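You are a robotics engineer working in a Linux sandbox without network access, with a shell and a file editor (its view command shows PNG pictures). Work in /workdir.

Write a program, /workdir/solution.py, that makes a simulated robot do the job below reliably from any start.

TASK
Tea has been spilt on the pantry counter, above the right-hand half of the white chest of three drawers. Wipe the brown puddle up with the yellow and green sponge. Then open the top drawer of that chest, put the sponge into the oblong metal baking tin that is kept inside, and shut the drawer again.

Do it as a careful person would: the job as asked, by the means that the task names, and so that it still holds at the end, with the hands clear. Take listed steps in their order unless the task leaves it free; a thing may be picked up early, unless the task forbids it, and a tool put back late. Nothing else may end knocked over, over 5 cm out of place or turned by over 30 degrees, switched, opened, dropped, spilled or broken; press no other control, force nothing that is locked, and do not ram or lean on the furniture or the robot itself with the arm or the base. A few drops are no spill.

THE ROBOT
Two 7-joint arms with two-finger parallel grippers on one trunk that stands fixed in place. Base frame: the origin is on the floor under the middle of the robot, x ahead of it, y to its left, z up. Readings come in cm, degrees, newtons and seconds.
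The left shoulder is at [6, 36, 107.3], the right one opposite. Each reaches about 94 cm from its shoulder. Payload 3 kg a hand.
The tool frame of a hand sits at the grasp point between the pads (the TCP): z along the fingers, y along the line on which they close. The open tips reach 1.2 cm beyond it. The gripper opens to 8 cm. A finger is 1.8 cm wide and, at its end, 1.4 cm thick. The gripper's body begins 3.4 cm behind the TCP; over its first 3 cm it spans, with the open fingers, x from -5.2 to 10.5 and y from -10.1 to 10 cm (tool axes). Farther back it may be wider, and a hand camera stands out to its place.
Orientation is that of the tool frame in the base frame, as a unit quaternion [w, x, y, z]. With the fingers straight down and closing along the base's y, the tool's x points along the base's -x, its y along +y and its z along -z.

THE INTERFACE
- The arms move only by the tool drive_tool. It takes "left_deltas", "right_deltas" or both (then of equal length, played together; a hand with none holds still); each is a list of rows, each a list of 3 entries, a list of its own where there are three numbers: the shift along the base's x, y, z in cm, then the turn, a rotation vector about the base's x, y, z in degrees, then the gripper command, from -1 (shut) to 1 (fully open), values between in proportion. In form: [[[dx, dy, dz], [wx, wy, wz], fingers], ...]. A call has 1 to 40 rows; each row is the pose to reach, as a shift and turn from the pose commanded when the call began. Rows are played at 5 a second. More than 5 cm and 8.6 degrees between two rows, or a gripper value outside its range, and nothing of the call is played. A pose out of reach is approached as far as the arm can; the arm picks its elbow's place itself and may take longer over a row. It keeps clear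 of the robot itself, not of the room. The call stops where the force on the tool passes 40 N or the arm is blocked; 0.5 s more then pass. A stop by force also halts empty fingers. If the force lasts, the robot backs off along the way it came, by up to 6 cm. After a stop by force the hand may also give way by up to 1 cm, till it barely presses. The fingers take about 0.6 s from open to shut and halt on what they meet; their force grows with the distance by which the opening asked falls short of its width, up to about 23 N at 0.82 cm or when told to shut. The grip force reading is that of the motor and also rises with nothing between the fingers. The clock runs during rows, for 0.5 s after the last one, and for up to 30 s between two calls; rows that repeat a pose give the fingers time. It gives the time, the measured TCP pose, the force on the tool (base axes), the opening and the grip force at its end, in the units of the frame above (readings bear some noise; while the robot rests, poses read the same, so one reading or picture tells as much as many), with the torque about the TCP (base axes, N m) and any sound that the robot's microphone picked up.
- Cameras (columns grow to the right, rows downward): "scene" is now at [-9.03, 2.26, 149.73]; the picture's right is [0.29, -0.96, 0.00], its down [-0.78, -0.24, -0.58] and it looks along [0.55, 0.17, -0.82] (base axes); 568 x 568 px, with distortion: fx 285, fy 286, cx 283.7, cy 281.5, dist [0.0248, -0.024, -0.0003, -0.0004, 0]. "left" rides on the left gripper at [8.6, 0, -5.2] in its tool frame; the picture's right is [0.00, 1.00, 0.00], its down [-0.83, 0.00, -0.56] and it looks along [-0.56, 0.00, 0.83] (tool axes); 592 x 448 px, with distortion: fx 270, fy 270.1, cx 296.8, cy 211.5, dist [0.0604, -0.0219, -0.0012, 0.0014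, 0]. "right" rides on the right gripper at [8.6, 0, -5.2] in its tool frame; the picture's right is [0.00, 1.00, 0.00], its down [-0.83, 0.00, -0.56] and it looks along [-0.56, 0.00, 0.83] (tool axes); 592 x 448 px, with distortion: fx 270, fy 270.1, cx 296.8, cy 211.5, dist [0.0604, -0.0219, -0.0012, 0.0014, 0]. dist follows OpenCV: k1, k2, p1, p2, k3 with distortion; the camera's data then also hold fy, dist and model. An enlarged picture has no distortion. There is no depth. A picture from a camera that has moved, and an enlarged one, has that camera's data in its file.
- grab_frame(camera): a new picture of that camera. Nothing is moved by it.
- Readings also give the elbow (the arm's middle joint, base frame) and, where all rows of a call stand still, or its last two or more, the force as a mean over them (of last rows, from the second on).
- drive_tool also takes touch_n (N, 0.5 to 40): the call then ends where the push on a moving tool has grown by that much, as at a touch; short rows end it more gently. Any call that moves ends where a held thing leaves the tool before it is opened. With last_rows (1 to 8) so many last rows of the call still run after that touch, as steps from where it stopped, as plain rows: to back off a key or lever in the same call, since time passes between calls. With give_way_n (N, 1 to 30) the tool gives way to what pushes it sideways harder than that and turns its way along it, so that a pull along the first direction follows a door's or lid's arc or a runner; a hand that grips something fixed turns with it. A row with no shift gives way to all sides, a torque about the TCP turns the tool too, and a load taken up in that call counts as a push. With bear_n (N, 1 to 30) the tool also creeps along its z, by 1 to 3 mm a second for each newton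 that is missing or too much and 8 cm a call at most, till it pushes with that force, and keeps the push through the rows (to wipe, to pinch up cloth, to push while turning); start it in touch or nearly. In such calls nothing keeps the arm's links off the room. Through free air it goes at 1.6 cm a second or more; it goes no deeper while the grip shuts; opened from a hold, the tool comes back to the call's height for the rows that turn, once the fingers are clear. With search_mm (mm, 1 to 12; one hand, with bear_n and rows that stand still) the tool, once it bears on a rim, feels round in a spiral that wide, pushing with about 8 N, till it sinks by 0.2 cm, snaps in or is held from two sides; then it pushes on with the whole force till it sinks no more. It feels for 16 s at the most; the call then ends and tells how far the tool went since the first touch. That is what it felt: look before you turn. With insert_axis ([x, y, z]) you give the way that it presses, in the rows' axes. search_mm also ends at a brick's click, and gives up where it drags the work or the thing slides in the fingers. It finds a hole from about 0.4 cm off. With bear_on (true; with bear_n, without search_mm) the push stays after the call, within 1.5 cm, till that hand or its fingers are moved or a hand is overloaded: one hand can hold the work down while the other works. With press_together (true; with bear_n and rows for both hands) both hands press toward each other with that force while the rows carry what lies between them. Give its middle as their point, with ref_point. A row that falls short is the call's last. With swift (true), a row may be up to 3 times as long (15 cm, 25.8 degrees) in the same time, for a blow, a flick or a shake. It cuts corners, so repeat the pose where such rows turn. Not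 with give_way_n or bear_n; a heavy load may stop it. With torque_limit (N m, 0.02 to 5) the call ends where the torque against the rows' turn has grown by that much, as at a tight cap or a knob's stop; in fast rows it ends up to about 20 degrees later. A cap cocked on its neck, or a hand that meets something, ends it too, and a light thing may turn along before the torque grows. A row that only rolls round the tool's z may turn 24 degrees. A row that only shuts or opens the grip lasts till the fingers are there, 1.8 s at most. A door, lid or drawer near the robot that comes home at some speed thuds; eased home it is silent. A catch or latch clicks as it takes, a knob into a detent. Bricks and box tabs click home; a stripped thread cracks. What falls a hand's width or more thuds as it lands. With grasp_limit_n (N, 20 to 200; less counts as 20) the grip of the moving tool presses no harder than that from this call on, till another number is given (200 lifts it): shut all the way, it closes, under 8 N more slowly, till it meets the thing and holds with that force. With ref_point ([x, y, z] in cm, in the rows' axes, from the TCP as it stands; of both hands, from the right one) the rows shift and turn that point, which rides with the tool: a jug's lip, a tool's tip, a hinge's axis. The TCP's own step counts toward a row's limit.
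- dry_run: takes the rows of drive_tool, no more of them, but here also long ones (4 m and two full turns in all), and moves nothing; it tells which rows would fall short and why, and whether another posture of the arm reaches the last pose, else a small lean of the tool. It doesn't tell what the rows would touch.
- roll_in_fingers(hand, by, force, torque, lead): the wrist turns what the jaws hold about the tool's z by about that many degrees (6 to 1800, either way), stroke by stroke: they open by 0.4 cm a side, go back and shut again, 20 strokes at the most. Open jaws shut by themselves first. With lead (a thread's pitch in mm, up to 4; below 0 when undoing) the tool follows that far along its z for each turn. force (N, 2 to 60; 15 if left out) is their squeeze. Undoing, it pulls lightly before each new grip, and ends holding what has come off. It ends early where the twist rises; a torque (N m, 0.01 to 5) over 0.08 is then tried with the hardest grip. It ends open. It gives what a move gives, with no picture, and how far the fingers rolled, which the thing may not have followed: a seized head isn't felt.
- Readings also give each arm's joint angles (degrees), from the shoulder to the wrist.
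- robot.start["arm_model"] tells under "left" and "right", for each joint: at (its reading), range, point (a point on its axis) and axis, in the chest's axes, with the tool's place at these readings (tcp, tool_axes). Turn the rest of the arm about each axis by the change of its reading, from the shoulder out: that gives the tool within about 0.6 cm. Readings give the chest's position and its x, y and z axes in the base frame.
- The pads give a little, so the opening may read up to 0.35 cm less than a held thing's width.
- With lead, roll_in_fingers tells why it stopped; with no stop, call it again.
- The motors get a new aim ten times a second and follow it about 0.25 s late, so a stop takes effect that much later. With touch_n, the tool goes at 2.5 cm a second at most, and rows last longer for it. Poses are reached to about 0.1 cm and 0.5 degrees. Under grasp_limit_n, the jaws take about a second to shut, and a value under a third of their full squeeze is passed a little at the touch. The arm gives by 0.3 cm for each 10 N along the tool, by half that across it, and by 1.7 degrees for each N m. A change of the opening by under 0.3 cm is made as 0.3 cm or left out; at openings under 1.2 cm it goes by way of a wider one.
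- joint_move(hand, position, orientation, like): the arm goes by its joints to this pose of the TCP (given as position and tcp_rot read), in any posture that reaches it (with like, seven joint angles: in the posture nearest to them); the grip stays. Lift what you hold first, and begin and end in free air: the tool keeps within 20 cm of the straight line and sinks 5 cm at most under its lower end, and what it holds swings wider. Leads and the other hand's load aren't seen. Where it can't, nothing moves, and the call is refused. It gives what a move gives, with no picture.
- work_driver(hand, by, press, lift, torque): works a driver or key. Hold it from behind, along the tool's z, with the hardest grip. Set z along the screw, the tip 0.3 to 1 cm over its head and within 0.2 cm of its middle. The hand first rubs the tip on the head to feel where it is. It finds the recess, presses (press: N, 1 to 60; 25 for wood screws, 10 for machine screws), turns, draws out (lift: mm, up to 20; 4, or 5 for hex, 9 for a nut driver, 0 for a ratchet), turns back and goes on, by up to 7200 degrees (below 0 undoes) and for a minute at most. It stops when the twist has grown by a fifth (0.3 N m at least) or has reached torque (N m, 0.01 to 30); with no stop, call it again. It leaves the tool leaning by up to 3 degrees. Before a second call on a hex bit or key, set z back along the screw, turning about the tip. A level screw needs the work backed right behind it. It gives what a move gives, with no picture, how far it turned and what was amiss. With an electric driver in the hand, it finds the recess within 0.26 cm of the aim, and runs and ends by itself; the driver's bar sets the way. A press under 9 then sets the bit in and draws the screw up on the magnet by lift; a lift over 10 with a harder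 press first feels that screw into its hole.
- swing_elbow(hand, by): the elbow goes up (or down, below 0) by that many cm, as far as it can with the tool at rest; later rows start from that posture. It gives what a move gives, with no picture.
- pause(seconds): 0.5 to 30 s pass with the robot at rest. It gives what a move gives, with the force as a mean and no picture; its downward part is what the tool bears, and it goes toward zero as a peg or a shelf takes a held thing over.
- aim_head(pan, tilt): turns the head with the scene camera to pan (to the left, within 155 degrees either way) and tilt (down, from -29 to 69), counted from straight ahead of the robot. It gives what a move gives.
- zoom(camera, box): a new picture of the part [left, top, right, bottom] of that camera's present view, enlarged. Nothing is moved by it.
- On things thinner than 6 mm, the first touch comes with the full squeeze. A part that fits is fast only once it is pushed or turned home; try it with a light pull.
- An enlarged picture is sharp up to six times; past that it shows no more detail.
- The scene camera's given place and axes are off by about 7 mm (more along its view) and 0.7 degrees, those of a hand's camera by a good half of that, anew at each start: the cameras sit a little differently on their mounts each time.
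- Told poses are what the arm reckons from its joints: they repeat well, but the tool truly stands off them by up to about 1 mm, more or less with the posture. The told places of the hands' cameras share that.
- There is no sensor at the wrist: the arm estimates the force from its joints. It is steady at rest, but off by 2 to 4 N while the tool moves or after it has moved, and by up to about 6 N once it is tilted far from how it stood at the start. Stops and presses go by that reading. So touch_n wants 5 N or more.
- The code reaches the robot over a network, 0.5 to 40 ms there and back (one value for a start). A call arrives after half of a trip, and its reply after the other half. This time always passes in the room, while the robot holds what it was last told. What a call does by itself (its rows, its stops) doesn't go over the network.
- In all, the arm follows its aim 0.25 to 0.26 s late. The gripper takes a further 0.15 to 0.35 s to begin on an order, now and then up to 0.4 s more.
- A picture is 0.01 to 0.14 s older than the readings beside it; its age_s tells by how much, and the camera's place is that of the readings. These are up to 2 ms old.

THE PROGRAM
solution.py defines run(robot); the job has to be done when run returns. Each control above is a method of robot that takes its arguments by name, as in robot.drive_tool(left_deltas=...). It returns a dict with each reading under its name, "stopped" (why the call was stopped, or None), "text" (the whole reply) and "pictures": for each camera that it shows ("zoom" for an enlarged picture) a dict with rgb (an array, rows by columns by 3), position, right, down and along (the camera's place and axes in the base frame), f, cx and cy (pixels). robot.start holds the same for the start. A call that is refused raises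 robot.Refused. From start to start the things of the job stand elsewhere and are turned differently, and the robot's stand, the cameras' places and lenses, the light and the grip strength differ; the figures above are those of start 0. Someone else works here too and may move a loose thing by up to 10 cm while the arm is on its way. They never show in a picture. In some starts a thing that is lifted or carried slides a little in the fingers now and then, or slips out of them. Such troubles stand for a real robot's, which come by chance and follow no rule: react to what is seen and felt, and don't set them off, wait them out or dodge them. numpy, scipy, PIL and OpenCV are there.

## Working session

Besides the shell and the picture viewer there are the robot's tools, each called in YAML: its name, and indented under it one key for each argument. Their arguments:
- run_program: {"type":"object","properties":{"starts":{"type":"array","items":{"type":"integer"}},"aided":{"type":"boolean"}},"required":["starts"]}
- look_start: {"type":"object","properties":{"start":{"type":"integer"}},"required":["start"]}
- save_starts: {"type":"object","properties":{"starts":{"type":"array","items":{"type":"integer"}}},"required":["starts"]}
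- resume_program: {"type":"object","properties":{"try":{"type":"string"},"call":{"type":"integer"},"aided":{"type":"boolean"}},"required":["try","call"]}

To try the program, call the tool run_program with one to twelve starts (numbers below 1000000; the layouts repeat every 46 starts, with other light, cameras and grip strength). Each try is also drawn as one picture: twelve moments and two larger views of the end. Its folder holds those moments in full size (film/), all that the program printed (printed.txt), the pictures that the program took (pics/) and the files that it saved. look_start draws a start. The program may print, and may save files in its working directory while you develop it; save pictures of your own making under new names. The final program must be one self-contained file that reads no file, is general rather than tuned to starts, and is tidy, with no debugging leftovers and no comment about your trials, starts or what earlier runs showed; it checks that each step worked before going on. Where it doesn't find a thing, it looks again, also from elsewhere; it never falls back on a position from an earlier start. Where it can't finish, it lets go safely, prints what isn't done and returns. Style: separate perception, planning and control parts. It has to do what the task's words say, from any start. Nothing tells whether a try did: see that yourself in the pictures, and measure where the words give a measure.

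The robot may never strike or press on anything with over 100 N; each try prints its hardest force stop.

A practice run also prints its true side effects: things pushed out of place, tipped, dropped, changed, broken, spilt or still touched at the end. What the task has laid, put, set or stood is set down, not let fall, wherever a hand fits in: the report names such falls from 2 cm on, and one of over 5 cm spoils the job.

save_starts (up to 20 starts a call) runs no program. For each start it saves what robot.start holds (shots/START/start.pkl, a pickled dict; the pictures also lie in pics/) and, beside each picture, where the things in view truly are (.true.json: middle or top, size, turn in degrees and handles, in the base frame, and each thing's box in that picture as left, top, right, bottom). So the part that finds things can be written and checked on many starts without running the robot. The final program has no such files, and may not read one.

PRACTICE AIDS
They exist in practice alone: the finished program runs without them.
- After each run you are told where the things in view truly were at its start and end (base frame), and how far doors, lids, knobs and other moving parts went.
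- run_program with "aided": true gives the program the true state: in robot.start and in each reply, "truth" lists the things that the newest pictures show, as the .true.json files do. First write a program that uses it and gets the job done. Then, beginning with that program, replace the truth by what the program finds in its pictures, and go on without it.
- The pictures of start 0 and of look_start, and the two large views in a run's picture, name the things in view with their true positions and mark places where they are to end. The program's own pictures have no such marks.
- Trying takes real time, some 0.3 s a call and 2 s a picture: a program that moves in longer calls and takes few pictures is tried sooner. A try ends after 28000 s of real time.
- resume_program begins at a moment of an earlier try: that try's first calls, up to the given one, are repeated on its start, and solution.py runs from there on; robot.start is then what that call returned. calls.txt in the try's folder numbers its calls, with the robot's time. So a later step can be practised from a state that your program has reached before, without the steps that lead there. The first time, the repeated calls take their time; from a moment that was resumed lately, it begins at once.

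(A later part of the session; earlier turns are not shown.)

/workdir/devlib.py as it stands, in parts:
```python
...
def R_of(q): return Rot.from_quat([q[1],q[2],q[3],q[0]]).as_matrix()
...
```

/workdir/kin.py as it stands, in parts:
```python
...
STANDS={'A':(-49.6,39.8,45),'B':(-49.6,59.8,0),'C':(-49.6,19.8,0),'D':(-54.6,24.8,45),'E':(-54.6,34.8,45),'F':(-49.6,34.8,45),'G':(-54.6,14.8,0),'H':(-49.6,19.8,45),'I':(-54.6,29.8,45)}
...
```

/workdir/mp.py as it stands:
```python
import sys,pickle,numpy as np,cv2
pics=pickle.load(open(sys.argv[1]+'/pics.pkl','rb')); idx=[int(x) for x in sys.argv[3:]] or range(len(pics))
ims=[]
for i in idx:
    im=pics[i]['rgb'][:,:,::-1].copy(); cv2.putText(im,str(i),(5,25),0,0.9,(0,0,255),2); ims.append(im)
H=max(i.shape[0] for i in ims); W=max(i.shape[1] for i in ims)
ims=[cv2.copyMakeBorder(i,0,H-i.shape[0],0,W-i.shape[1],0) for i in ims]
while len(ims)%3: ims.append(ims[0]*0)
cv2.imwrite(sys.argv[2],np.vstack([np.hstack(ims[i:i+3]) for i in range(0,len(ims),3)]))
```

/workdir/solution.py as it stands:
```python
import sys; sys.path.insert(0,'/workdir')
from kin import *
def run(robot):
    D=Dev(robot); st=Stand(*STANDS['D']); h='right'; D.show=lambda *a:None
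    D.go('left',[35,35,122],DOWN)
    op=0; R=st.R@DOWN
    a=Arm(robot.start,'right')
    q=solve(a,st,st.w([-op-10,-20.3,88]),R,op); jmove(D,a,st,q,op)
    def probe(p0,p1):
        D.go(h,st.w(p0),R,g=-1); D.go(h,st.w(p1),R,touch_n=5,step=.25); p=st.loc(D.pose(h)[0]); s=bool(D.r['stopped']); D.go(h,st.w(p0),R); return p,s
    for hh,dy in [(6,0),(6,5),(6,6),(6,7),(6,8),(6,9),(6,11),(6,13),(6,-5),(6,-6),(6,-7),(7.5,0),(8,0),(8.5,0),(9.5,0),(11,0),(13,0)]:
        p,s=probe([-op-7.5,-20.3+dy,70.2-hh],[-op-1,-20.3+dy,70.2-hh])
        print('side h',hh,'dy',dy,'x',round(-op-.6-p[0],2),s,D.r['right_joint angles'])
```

```bash
mkdir -p /workdir/src && cd /workdir && cat > src/a_head.py <<'E'
"""Wipe up the tea, put the sponge into the baking tin in the top drawer and shut the drawer.

Lengths are in cm, angles in degrees, poses are 4 x 4 matrices. Unless a name says otherwise they
are in the chest's frame, which is found in the pictures: its origin lies on the floor midway under
the top drawer's two handles, n runs into the chest, l to the left and z up.
"""
from collections import namedtuple
from itertools import product

import cv2
import numpy as np
from scipy.spatial.transform import Rotation

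# ------------------------------------------------------------------------------------------------
# Build of the furniture and sizes of the things
# ------------------------------------------------------------------------------------------------
COUNTER_Z, COUNTER_EDGE = 87.5, 2.65
FRONT_FACE, FRONT_BACK, FRONT_TOP, FRONT_HALF = 2.7, 4.6, 79.0, 36.5
DRAWER_FLOOR, DRAWER_HALF, DRAWER_TRAVEL = 61.4, 33.5, 29.0
SLIT_N, SLIT_Z, SLIT_HALF = 4.75, 79.5, 35.0
HANDLE_L, HANDLE_Z = 20.3, 70.2
SPONGE = np.array([9.0, 6.2, 3.2])
TIN = np.array([22.0, 11.0, 6.0])


class Failure(Exception):
    """A step cannot be finished."""


# ------------------------------------------------------------------------------------------------
# Geometry
# ------------------------------------------------------------------------------------------------
def turn(axis, degrees):
    """Rotation matrices about 'x', 'y' or 'z'."""
    vectors = np.multiply.outer(degrees, np.eye(3)['xyz'.index(axis)])
    return Rotation.from_rotvec(vectors, degrees=True).as_matrix()


def pose(position, rotation=np.eye(3)):
    position, rotation = np.asarray(position, float), np.asarray(rotation, float)
    result = np.zeros(np.broadcast_shapes(position.shape[:-1], rotation.shape[:-2]) + (4, 4))
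    result[..., :3, :3], result[..., :3, 3], result[..., 3, 3] = rotation, position, 1
    return result


def place_of(poses):
    return poses[..., :3, 3]


def axes_of(poses):
    return poses[..., :3, :3]


def shifted(poses, shift):
    return pose(place_of(poses) + shift, axes_of(poses))


def apply(frame, points):
    return np.asarray(points, float) @ axes_of(frame).T + place_of(frame)


def grid(*axes):
    """All combinations of the axes' values, with the coordinates in the last dimension."""
    return np.stack(np.meshgrid(*axes, indexing='ij'), -1).astype(float)


def difference(start, end):
    """Shift and rotation vector that lead from one pose to another."""
    relative = axes_of(end) @ np.swapaxes(axes_of(start), -1, -2)
    spin = Rotation.from_matrix(relative.reshape(-1, 3, 3)).as_rotvec(degrees=True)
    return place_of(end) - place_of(start), spin.reshape(relative.shape[:-1])


def interpolate(corners, step, angle):
    """Poses along straight legs through corners (..., k, 4, 4), and the leg that each lies on."""
    poses, legs = [corners[..., 0, :, :]], [0]
    for leg in range(corners.shape[-3] - 1):
        start = corners[..., leg, :, :]
        shift, spin = difference(start, corners[..., leg + 1, :, :])
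        count = int(np.ceil(max(np.linalg.norm(shift, axis=-1).max() / step,
                                np.linalg.norm(spin, axis=-1).max() / angle, 1)))
        for part in np.arange(1, count + 1) / count:
            rotation = Rotation.from_rotvec(spin * part, degrees=True).as_matrix()
            poses.append(pose(place_of(start) + shift * part, rotation @ axes_of(start)))
            legs.append(leg)
    return np.stack(poses, -3), np.array(legs)


def tool_axes(yaw=0.0, pitch=0.0, roll=0.0):
    """Fingers down; pitch points them along the heading yaw, roll to the left of it."""
    return turn('z', yaw) @ turn('y', -np.asarray(pitch)) @ turn('x', roll) @ np.diag([-1., 1, -1])


E
cat > src/b_see.py <<'E'
# ------------------------------------------------------------------------------------------------
# Perception
# ------------------------------------------------------------------------------------------------
Sponge = namedtuple('Sponge', 'pose size')


class View:
    """A white-balanced picture, with its camera's pose in a frame of our choice."""

    def __init__(self, picture, frame=np.eye(4)):
        self.picture = picture
        axes = np.transpose([picture['right'], picture['down'], picture['along']])
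        self.camera = np.linalg.inv(frame) @ pose(picture['position'], axes)
        rgb = picture['rgb'].astype(np.float32) + 1
        level = rgb.mean(2)
        low, high = np.percentile(level, [70, 95])
        white = np.median(rgb[(level >= low) & (level <= high)], 0)
        self.rgb = rgb / white
        self.grey = self.rgb.mean(2)
        self.blind = np.zeros(level.shape, np.uint8)

    def project(self, points):
        local = apply(np.linalg.inv(self.camera), points)
        flat = local[..., :2] / np.maximum(local[..., 2:], 1e-3)
        flat = np.clip(flat, -1.6, 1.6)
        x, y = flat[..., 0], flat[..., 1]
        k1, k2, p1, p2, k3 = self.picture.get('dist', [0] * 5)
        square = x * x + y * y
        radial = 1 + square * (k1 + square * (k2 + square * k3))
        u = x * radial + 2 * p1 * x * y + p2 * (square + 2 * x * x)
        v = y * radial + 2 * p2 * x * y + p1 * (square + 2 * y * y)
        return np.stack([u * self.picture['f'] + self.picture['cx'],
                         v * self.picture.get('fy', self.picture['f']) + self.picture['cy']], -1)

    def sample(self, image, points, outside=0.0):
        """Values of an image of this view at a two-dimensional array of points."""
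        return cv2.remap(image.astype(np.float32), self.project(points).astype(np.float32), None,
                         cv2.INTER_LINEAR, borderValue=[outside] * 3)

    def sees(self, points):
        return self.sample(self.blind, points, outside=1) < 0.01

    def hide(self, outlines):
        """Mark convex bodies, each given by its corners, as standing in front of the scene."""
        for corners in outlines:
            hull = cv2.convexHull(self.project(corners).astype(np.int32))
            cv2.fillConvexPoly(self.blind, hull, 1)


def level_grid(n_range, l_range, z, step):
    return grid(np.arange(*n_range, step), np.arange(*l_range, step), [z])[:, :, 0]


def mount_error(view):
    """Shift of a hand camera from its told place, from where the open fingers' black pads end.

    The view is in the tool's frame.
    """
    seam = np.vstack([np.linspace([0.9, 4.86, 0.65], [0.9, 4.86, -0.65], 8),
                      np.linspace([0.8, 4.7, -0.8], [-0.55, 4.7, -0.8], 8)])
    grey = cv2.GaussianBlur(view.grey, (0, 0), 1)
    error = np.zeros(3)
    for span, width in (1.2, 0.2), (0.25, 0.08), (0.05, 0.06):
        trials = error + grid(*[np.linspace(-span, span, 13)] * 3).reshape(-1, 1, 3)
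        contrast = sum(sign * view.sample(grey, (seam + [0, sign * width, 0]) * [1, side, 1] - trials)
                       for side in (1, -1) for sign in (1, -1)).mean(1)
        error = trials[contrast.argmax(), 0]
    return error


def dark_lines(grey, width):
    """How much darker than its light surroundings each pixel of a narrow line is, from 0 to 1."""
    around = cv2.morphologyEx(grey, cv2.MORPH_CLOSE, np.ones((width, width), np.uint8))
    return (around - grey) / np.maximum(around, 0.5)


def find_chest(view):
    """The chest's pose in the view's frame, from the long black slit over its top drawer."""
    step, reach = 0.4, 130
    ground = level_grid((-reach, reach), (-reach, reach), SLIT_Z, step)
    lines = view.sample(dark_lines(view.grey, 7), ground).clip(0, 0.5)
    middle = (reach / step, reach / step)
    offsets = np.abs(np.arange(-100, 101) * step)
    slit = offsets < SLIT_HALF - 0.5
    beyond = offsets > SLIT_HALF + 1
    template = (slit / slit.sum() - 0.5 * beyond / beyond.sum())[None].astype(np.float32)
    best, chest = 0.25, None
    for yaw in np.arange(-110, 110.1, 0.5):
        spin = cv2.getRotationMatrix2D(middle, -yaw, 1)
        spin[1, 2] -= (reach + 25) / step
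        score = cv2.filter2D(cv2.warpAffine(lines, spin, (len(lines), 200)), -1, template)
        row, column = np.unravel_index(score.argmax(), score.shape)
        if score[row, column] > best:
            best = score[row, column]
            rotation = turn('z', yaw)
            chest = pose(rotation @ [25 + row * step - SLIT_N, column * step - reach, 0], rotation)
    return chest


def chest_error(view):
    """The chest's true pose in the view's chest frame, from a close look at the slit, or None."""
    strip = level_grid((SLIT_N - 4, SLIT_N + 4), (-41, 41), SLIT_Z, 0.1)
    n, l = strip[:, 0, 0], strip[0, :, 1]
    grey = view.sample(view.grey, strip, outside=1)
    seen = view.sees(strip).all(0)
    depth = 1 - grey / np.maximum(np.percentile(grey, 60, axis=0), 0.1)
    weight = np.clip(depth - 0.55, 0, 1)
    centre = (weight * n[:, None]).sum(0) / (weight.sum(0) + 1e-9)
    used = seen & (depth.max(0) > 0.7)
    for tolerance in 2.0, 0.8, 0.3:
        if used.sum() < 250:
            return None
        line = np.polyfit(l[used], centre[used], 1)
        used = seen & (depth.max(0) > 0.7) & (np.abs(np.polyval(line, l) - centre) < tolerance)
    on_line = np.abs(n[:, None] - np.polyval(line, l)) < 0.25
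    profile = (depth * on_line).sum(0) / np.maximum(on_line.sum(0), 1)
    rise = np.convolve(profile, np.r_[np.ones(8), 0, -np.ones(8)] / 8, 'same')
    whole = np.convolve(seen, np.ones(17), 'same') > 16
    ends = []
    for side in 1, -1:
        strength = -side * rise * (whole & (np.abs(l - side * SLIT_HALF) < 4.5))
        if strength.max() > 0.4:
            ends.append(l[strength.argmax()] - side * SLIT_HALF)
    if not ends:
        return None
    rotation = turn('z', -np.degrees(np.arctan(line[0])))
    return pose([np.polyval(line, np.mean(ends)) - SLIT_N, np.mean(ends), 0], rotation)


def sponge_colours(view):
    red, green, blue = cv2.split(cv2.GaussianBlur(view.rgb, (0, 0), 0.7))
    greens = (green > 1.35 * red + 0.01) & (green > 1.2 * blue + 0.01)
    yellows = (green > 0.8 * red) & (blue < 0.5 * green) & (green > 0.12)
    return greens, yellows


E
cat > build.py <<'E'
import sys,glob
txt=''.join(open(f).read() for f in sorted(glob.glob('/workdir/src/[a-y]_*.py'))).rstrip()+'\n'
open('/workdir/core.py','w').write(txt)
if len(sys.argv)>1:
    if sys.argv[1]!='final': txt+='\n\n'+open('/workdir/src/z_dev.py').read()+(open(sys.argv[1]).read() if sys.argv[1]!='dev' else '')
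    open('/workdir/solution.py','w').write(txt)
E
python3 build.py; cat > tp.py <<'E'
from core import *
import pickle,time,json,glob
from devlib import R_of
from kin import STANDS
def load(s): return pickle.load(open(f'shots/{s}/start.pkl','rb'))
def truth(s):
    T={}
    for f in glob.glob(f'shots/{s}/pics/*.true.json'):
        for t in json.load(open(f))['things']: T[t['name']]=t
    return T,true_chest(T)
def true_chest(T):
    d=T['top pantry drawer']; ang=np.degrees(np.arctan2(-d['axis'][1],-d['axis'][0])); hm=np.mean(d['handles'],0)*[1,1,0]
    return pose(hm-np.array(d['axis'])/np.linalg.norm(d['axis'])*d['now'],turn('z',ang))
def show(E): return 'n %5.2f l %5.2f yaw %5.2f'%(E[0,3],E[1,3],np.degrees(np.arctan2(E[1,0],E[0,0])))
def tool(S,h): return pose(S[h+'_position'],R_of(S[h+'_tcp_rot']))
def hand_view(S,h,frame,cal=True):
    T=tool(S,h); p=S['pictures'][h]; e=mount_error(View(p,T))*cal
    v=View(dict(p,position=p['position']+axes_of(T)@e),frame)
    return v
if __name__=='__main__':
    out=[]
    for s in range(34):
        S=load(s); T,C=truth(s); t=time.time()
        c=find_chest(View(S['pictures']['scene'])); t=time.time()-t
        if c is None: print(s,'none'); continue
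        line='%2d %.1fs head %s'%(s,t,show(np.linalg.inv(C)@c))
        for h in('right','left'):
            e=chest_error(hand_view(S,h,c))
            line+=' | '+(show(np.linalg.inv(C)@c@e) if e is not None else '-'*24)
            if e is not None and h=='right': E=np.linalg.inv(C)@c@e; out.append([E[0,3],E[1,3],np.degrees(np.arctan2(E[1,0],E[0,0]))])
        print(line)
    print(np.mean(out,0),np.std(out,0))
E
python3 tp.py
```

```text
 0 2.2s head n  1.51 l  1.00 yaw -0.50 | n  0.07 l -0.29 yaw  0.45 | ------------------------
 1 2.2s head n -0.79 l -0.21 yaw -1.00 | n  0.19 l  0.27 yaw -0.29 | ------------------------
 2 2.1s head n  0.03 l -0.12 yaw  0.50 | ------------------------ | n -0.04 l  0.28 yaw -0.47
 3 2.1s head n  0.01 l  0.30 yaw -1.00 | n  0.49 l  0.09 yaw -0.57 | ------------------------
 4 2.2s head n -0.77 l -0.45 yaw -1.00 | n -0.09 l  0.34 yaw  0.07 | ------------------------
 5 2.1s head n  1.07 l -1.41 yaw  1.00 | n  0.39 l -0.82 yaw  0.10 | ------------------------
 6 2.1s head n  0.83 l  1.23 yaw -0.00 | n  0.66 l -0.47 yaw -0.48 | ------------------------
 7 2.1s head n -0.29 l -0.57 yaw  1.00 | n  0.92 l -1.15 yaw -0.17 | ------------------------
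 8 2.1s head n  0.13 l  0.35 yaw -0.50 | n  0.65 l -0.26 yaw -0.10 | ------------------------
 9 2.2s head n -1.17 l  1.23 yaw -0.00 | n  0.05 l  0.03 yaw -0.26 | ------------------------
10 2.2s head n  0.75 l  0.38 yaw -0.50 | n  0.07 l -0.31 yaw -0.39 | ------------------------
11 2.1s head n -1.09 l -1.24 yaw -0.50 | n  0.21 l -0.75 yaw  0.28 | ------------------------
12 2.2s head n -0.77 l  1.23 yaw -0.00 | n  0.48 l -0.47 yaw -0.15 | ------------------------
13 2.1s head n  0.29 l -0.63 yaw  0.50 | n  0.48 l -0.43 yaw -0.17 | ------------------------
14 2.1s head n  1.11 l -1.24 yaw -0.50 | n  0.24 l -0.33 yaw  0.02 | n  0.25 l  0.07 yaw  0.18
15 2.2s head n  0.03 l -0.47 yaw -1.00 | n  0.24 l -0.27 yaw  0.07 | ------------------------
16 2.1s head n  0.70 l -0.25 yaw -1.00 | n -0.15 l -0.23 yaw  0.20 | ------------------------
17 2.1s head n -1.49 l -2.04 yaw -0.50 | n  0.25 l -0.36 yaw  0.80 | ------------------------
18 2.1s head n -1.08 l -0.04 yaw -0.50 | n  0.16 l -0.35 yaw  0.01 | ------------------------
19 2.3s head n  1.72 l -0.87 yaw -0.50 | n -0.02 l -0.75 yaw  0.15 | ------------------------
20 2.2s head n  0.27 l -1.42 yaw  1.00 | n  0.18 l -0.92 yaw  0.41 | ------------------------
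21 2.1s head n  1.22 l  0.29 yaw  0.50 | ------------------------ | ------------------------
22 2.1s head n  1.13 l  0.51 yaw  0.50 | n  0.54 l -0.19 yaw -0.26 | ------------------------
23 2.2s head n -1.57 l  0.45 yaw -0.00 | n  0.63 l -0.55 yaw -0.32 | ------------------------
24 2.1s head n -1.33 l  6.89 yaw  0.50 | ------------------------ | ------------------------
25 2.2s head n  0.43 l -0.77 yaw -0.00 | n  0.54 l -0.37 yaw -0.10 | ------------------------
26 2.3s head n  0.65 l -0.66 yaw  0.50 | n  0.30 l -0.27 yaw  0.35 | ------------------------
27 2.6s head n  0.64 l -1.19 yaw -0.50 | n  0.44 l -0.49 yaw -0.05 | ------------------------
28 2.3s head n  1.53 l  0.11 yaw  0.50 | n  0.11 l -0.70 yaw -0.04 | ------------------------
29 2.2s head n  0.06 l  1.44 yaw -0.00 | n  0.26 l -0.86 yaw -0.03 | ------------------------
30 2.2s head n -0.77 l  1.51 yaw -1.00 | n  0.66 l -0.41 yaw -0.16 | ------------------------
31 2.1s head n  0.52 l -0.46 yaw -0.50 | n -0.14 l -0.55 yaw  0.35 | ------------------------
32 2.3s head n  1.05 l  0.00 yaw -0.50 | n  0.22 l -0.39 yaw -0.15 | ------------------------
33 2.1s head n -0.54 l  2.02 yaw -0.50 | n  0.16 l -0.69 yaw  0.47 | ------------------------
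[ 0.29549393 -0.41710165  0.00241074] [0.25807443 0.32448237 0.30240911]
```

```bash
cd /workdir && cat > t4.py <<'E'
from tp import *
ims=[]
for s in (25,12):
    S=load(s); v=hand_view(S,'right',tool(S,'right'))
    for x in (0.9,):
        G=grid([x],np.arange(2,11,.0125),np.arange(-5,2,.0125))[0].transpose(1,0,2)
        im=(v.sample(v.rgb,G).clip(0,1.3)/1.3*255).astype(np.uint8)[:,:,::-1].copy()
        for k in range(2,11): cv2.line(im,((k-2)*80,0),((k-2)*80,600),(0,0,255),1); cv2.putText(im,str(k),((k-2)*80+2,12),0,.5,(0,0,255))
        for k in range(-5,2): cv2.line(im,(0,(k+5)*80),(800,(k+5)*80),(0,0,255),1); cv2.putText(im,str(k),(2,(k+5)*80+24),0,.5,(0,0,255))
        ims.append(im)
cv2.imwrite('v/a.png',np.hstack(ims))
E
python3 t4.py; ls runs/006_start16/film; python3 mp.py runs/006_start16 v/b.png
```

```text
00_0s.png
01_1s.png
02_6s.png
03_6s.png
04_6s.png
05_8s.png
06_17s.png
07_17s.png
08_20s.png
09_22s.png
10_28s.png
11_28s.png
```

View /workdir/v/a.png

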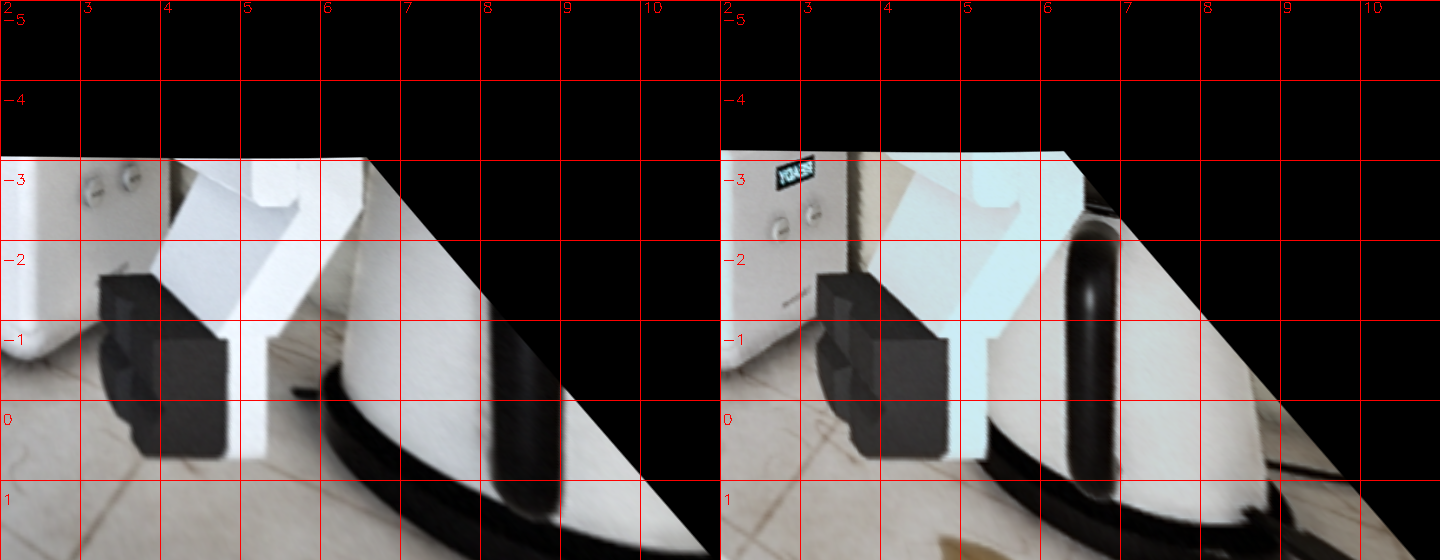

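View /workdir/v/b.png

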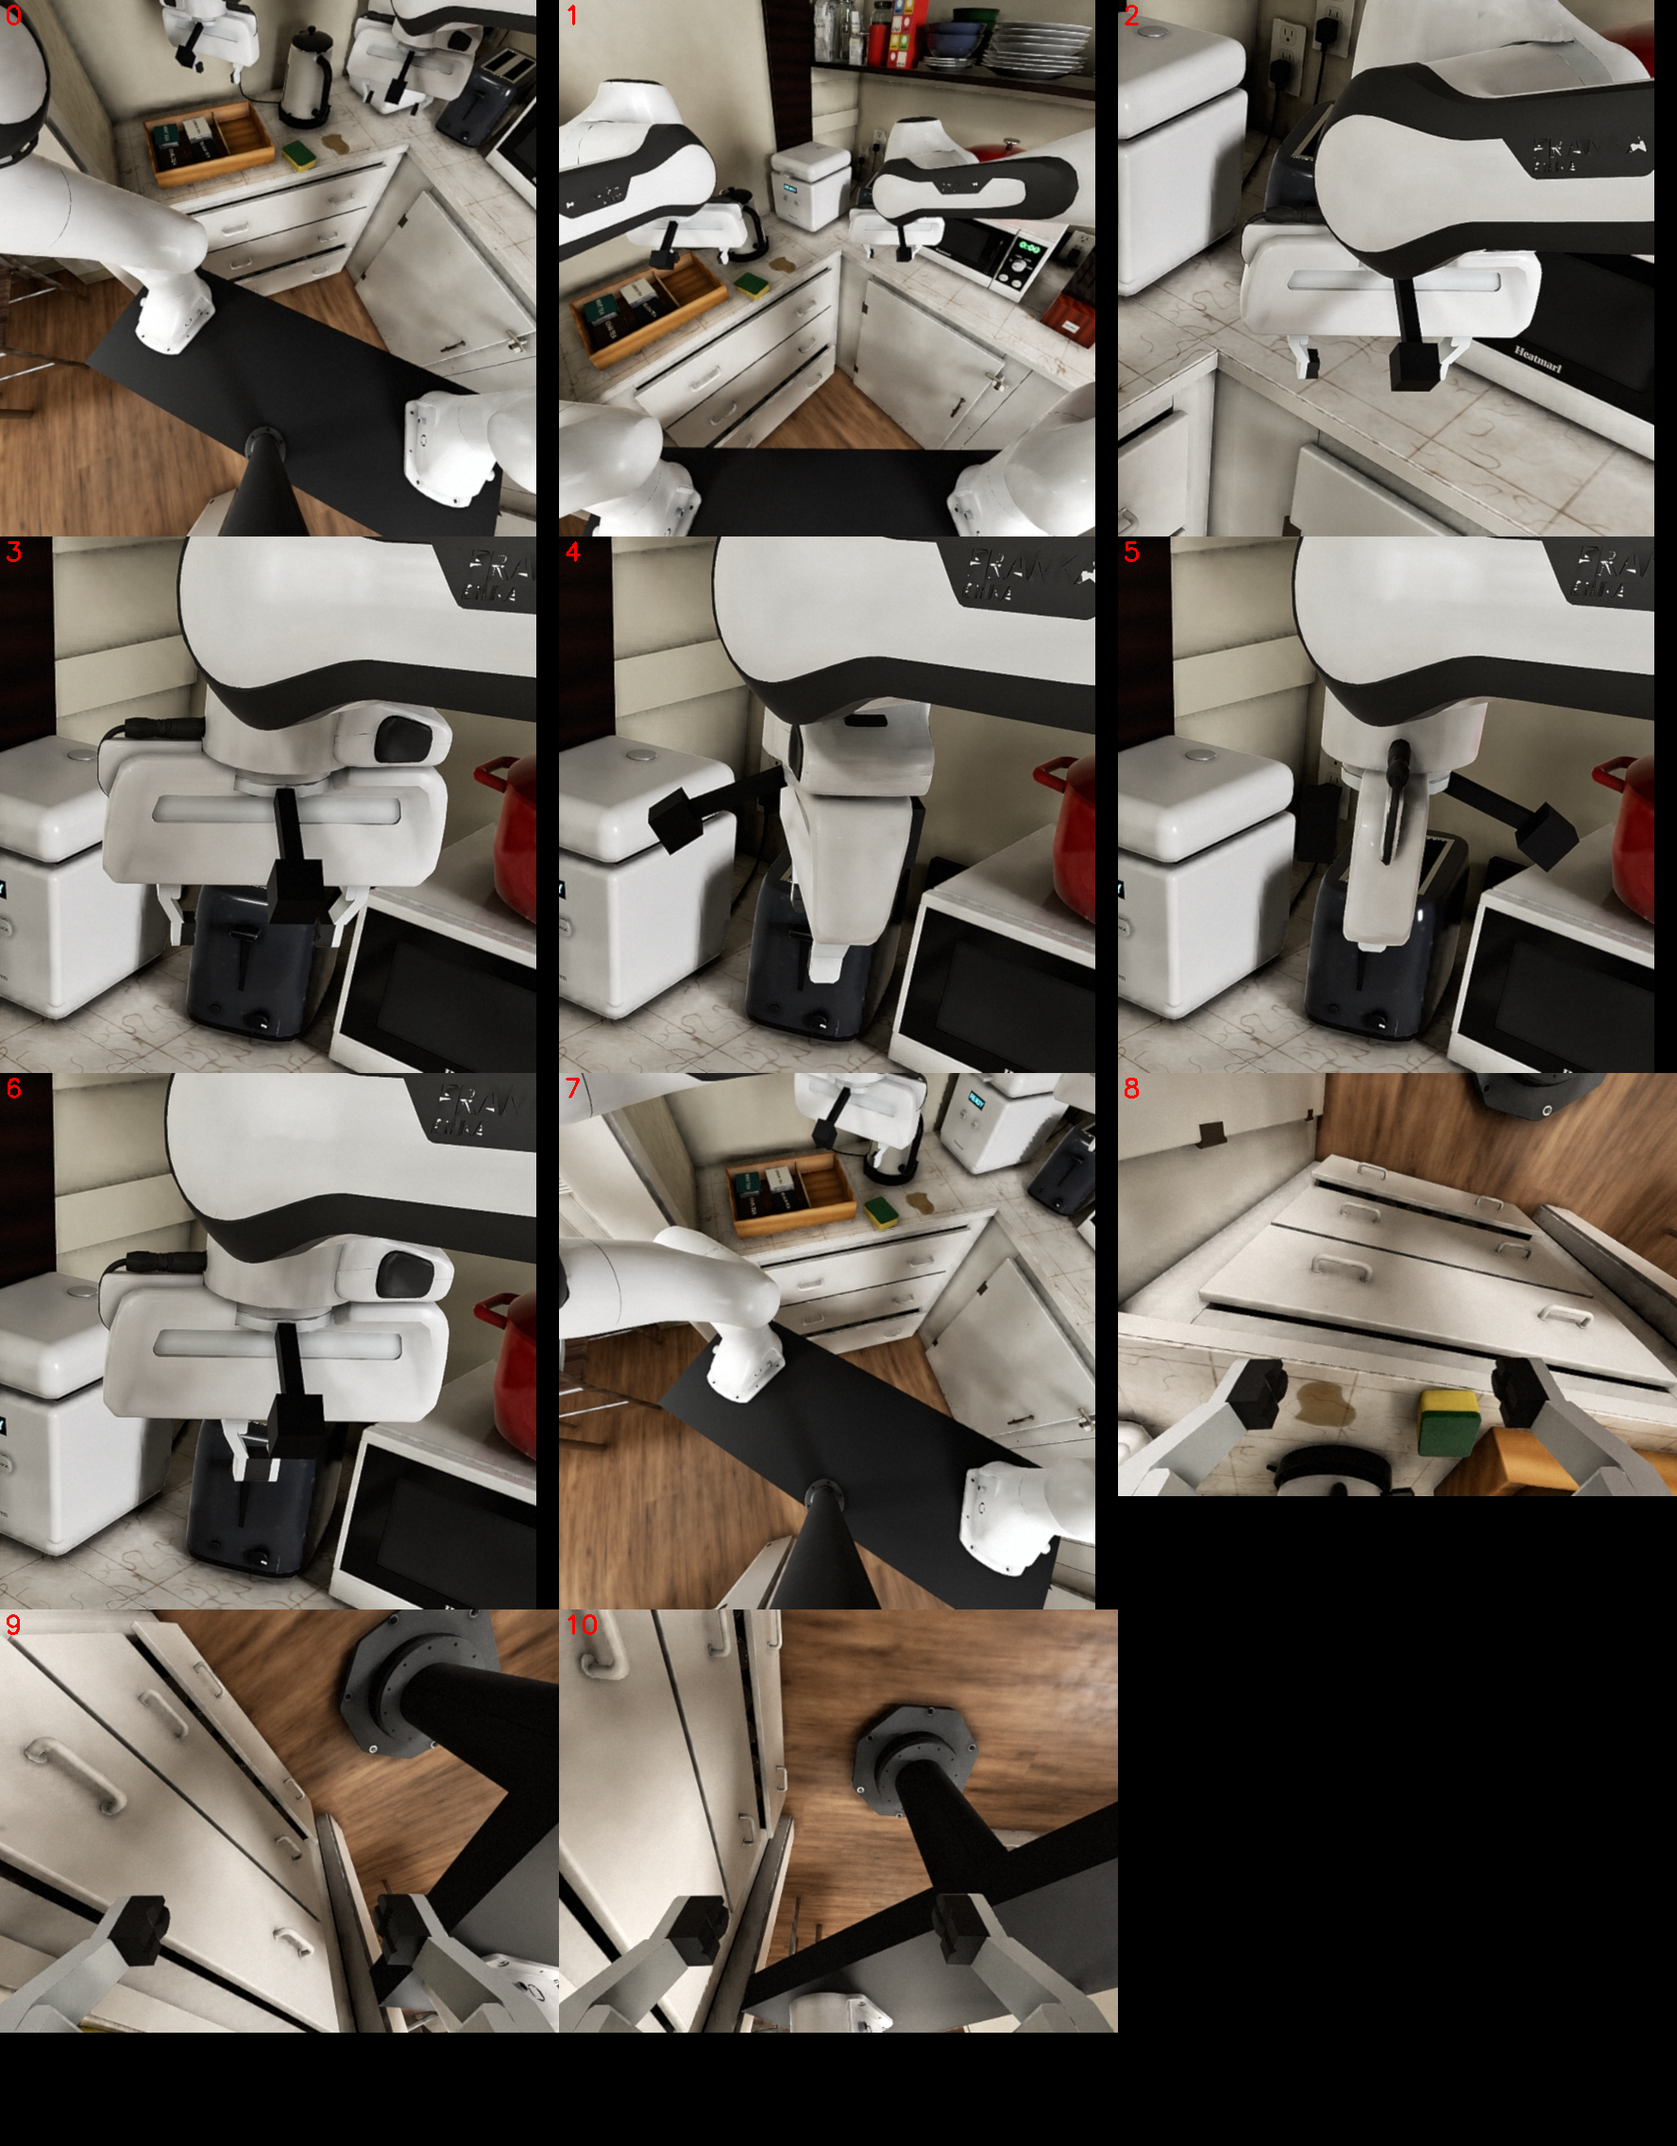

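```bash
cd /workdir && sed -i 's/\[0.9, 4.86, 0.65\], \[0.9, 4.86, -0.65\]/[0.95, 4.86, 0.8], [0.95, 4.86, -0.5]/; s/\[0.8, 4.7, -0.8\], \[-0.55, 4.7, -0.8\]/[0.85, 4.7, -0.63], [-0.5, 4.7, -0.63]/' src/b_see.py && python3 build.py && cat > t4.py <<'E'
from tp import *
G=grid(np.arange(12,36,.25),np.arange(-28,0,.25),np.arange(87.5,114,.25)); sh=G.shape[:3]
acc=np.zeros(sh); cnt=np.zeros(sh)
for s in range(34):
    S=load(s); T,C=truth(s)
    for h in('left','right'):
        v=hand_view(S,h,C); P=G.reshape(sh[0],-1,3)
        g=v.sample(v.grey,P,outside=-10).reshape(sh); ok=g>-.01
        acc+=ok*(g<.3); cnt+=ok
f=acc/np.maximum(cnt,1)*(cnt>12)
a=f.max(1).T[::-1]; b=f[:,:,24:90].max(2)[::-1,::-1]; c=f[:,:,2:10].max(2)[::-1,::-1]
def im(x,x0,dx,y0,dy):
    x=cv2.resize((np.clip((x-.5)*2,0,1)*255).astype(np.uint8),None,fx=5,fy=5,interpolation=cv2.INTER_NEAREST); x=cv2.cvtColor(x,8)
    for k in range(0,30,2): cv2.line(x,(k*20,0),(k*20,600),(0,0,200),1); cv2.line(x,(0,k*20),(600,k*20),(0,0,200),1); cv2.putText(x,str(x0+dx*k),(k*20+1,12),0,.4,(0,255,0)); cv2.putText(x,str(y0+dy*k),(0,k*20+12),0,.4,(0,255,255))
    return cv2.copyMakeBorder(x,0,540-x.shape[0],0,10,0)
cv2.imwrite('v/a.png',np.hstack([im(a,12,1,114,-1),im(b,0,-1,36,-1),im(c,0,-1,36,-1)]))
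E
python3 t4.py
```

```text
(no output)
```

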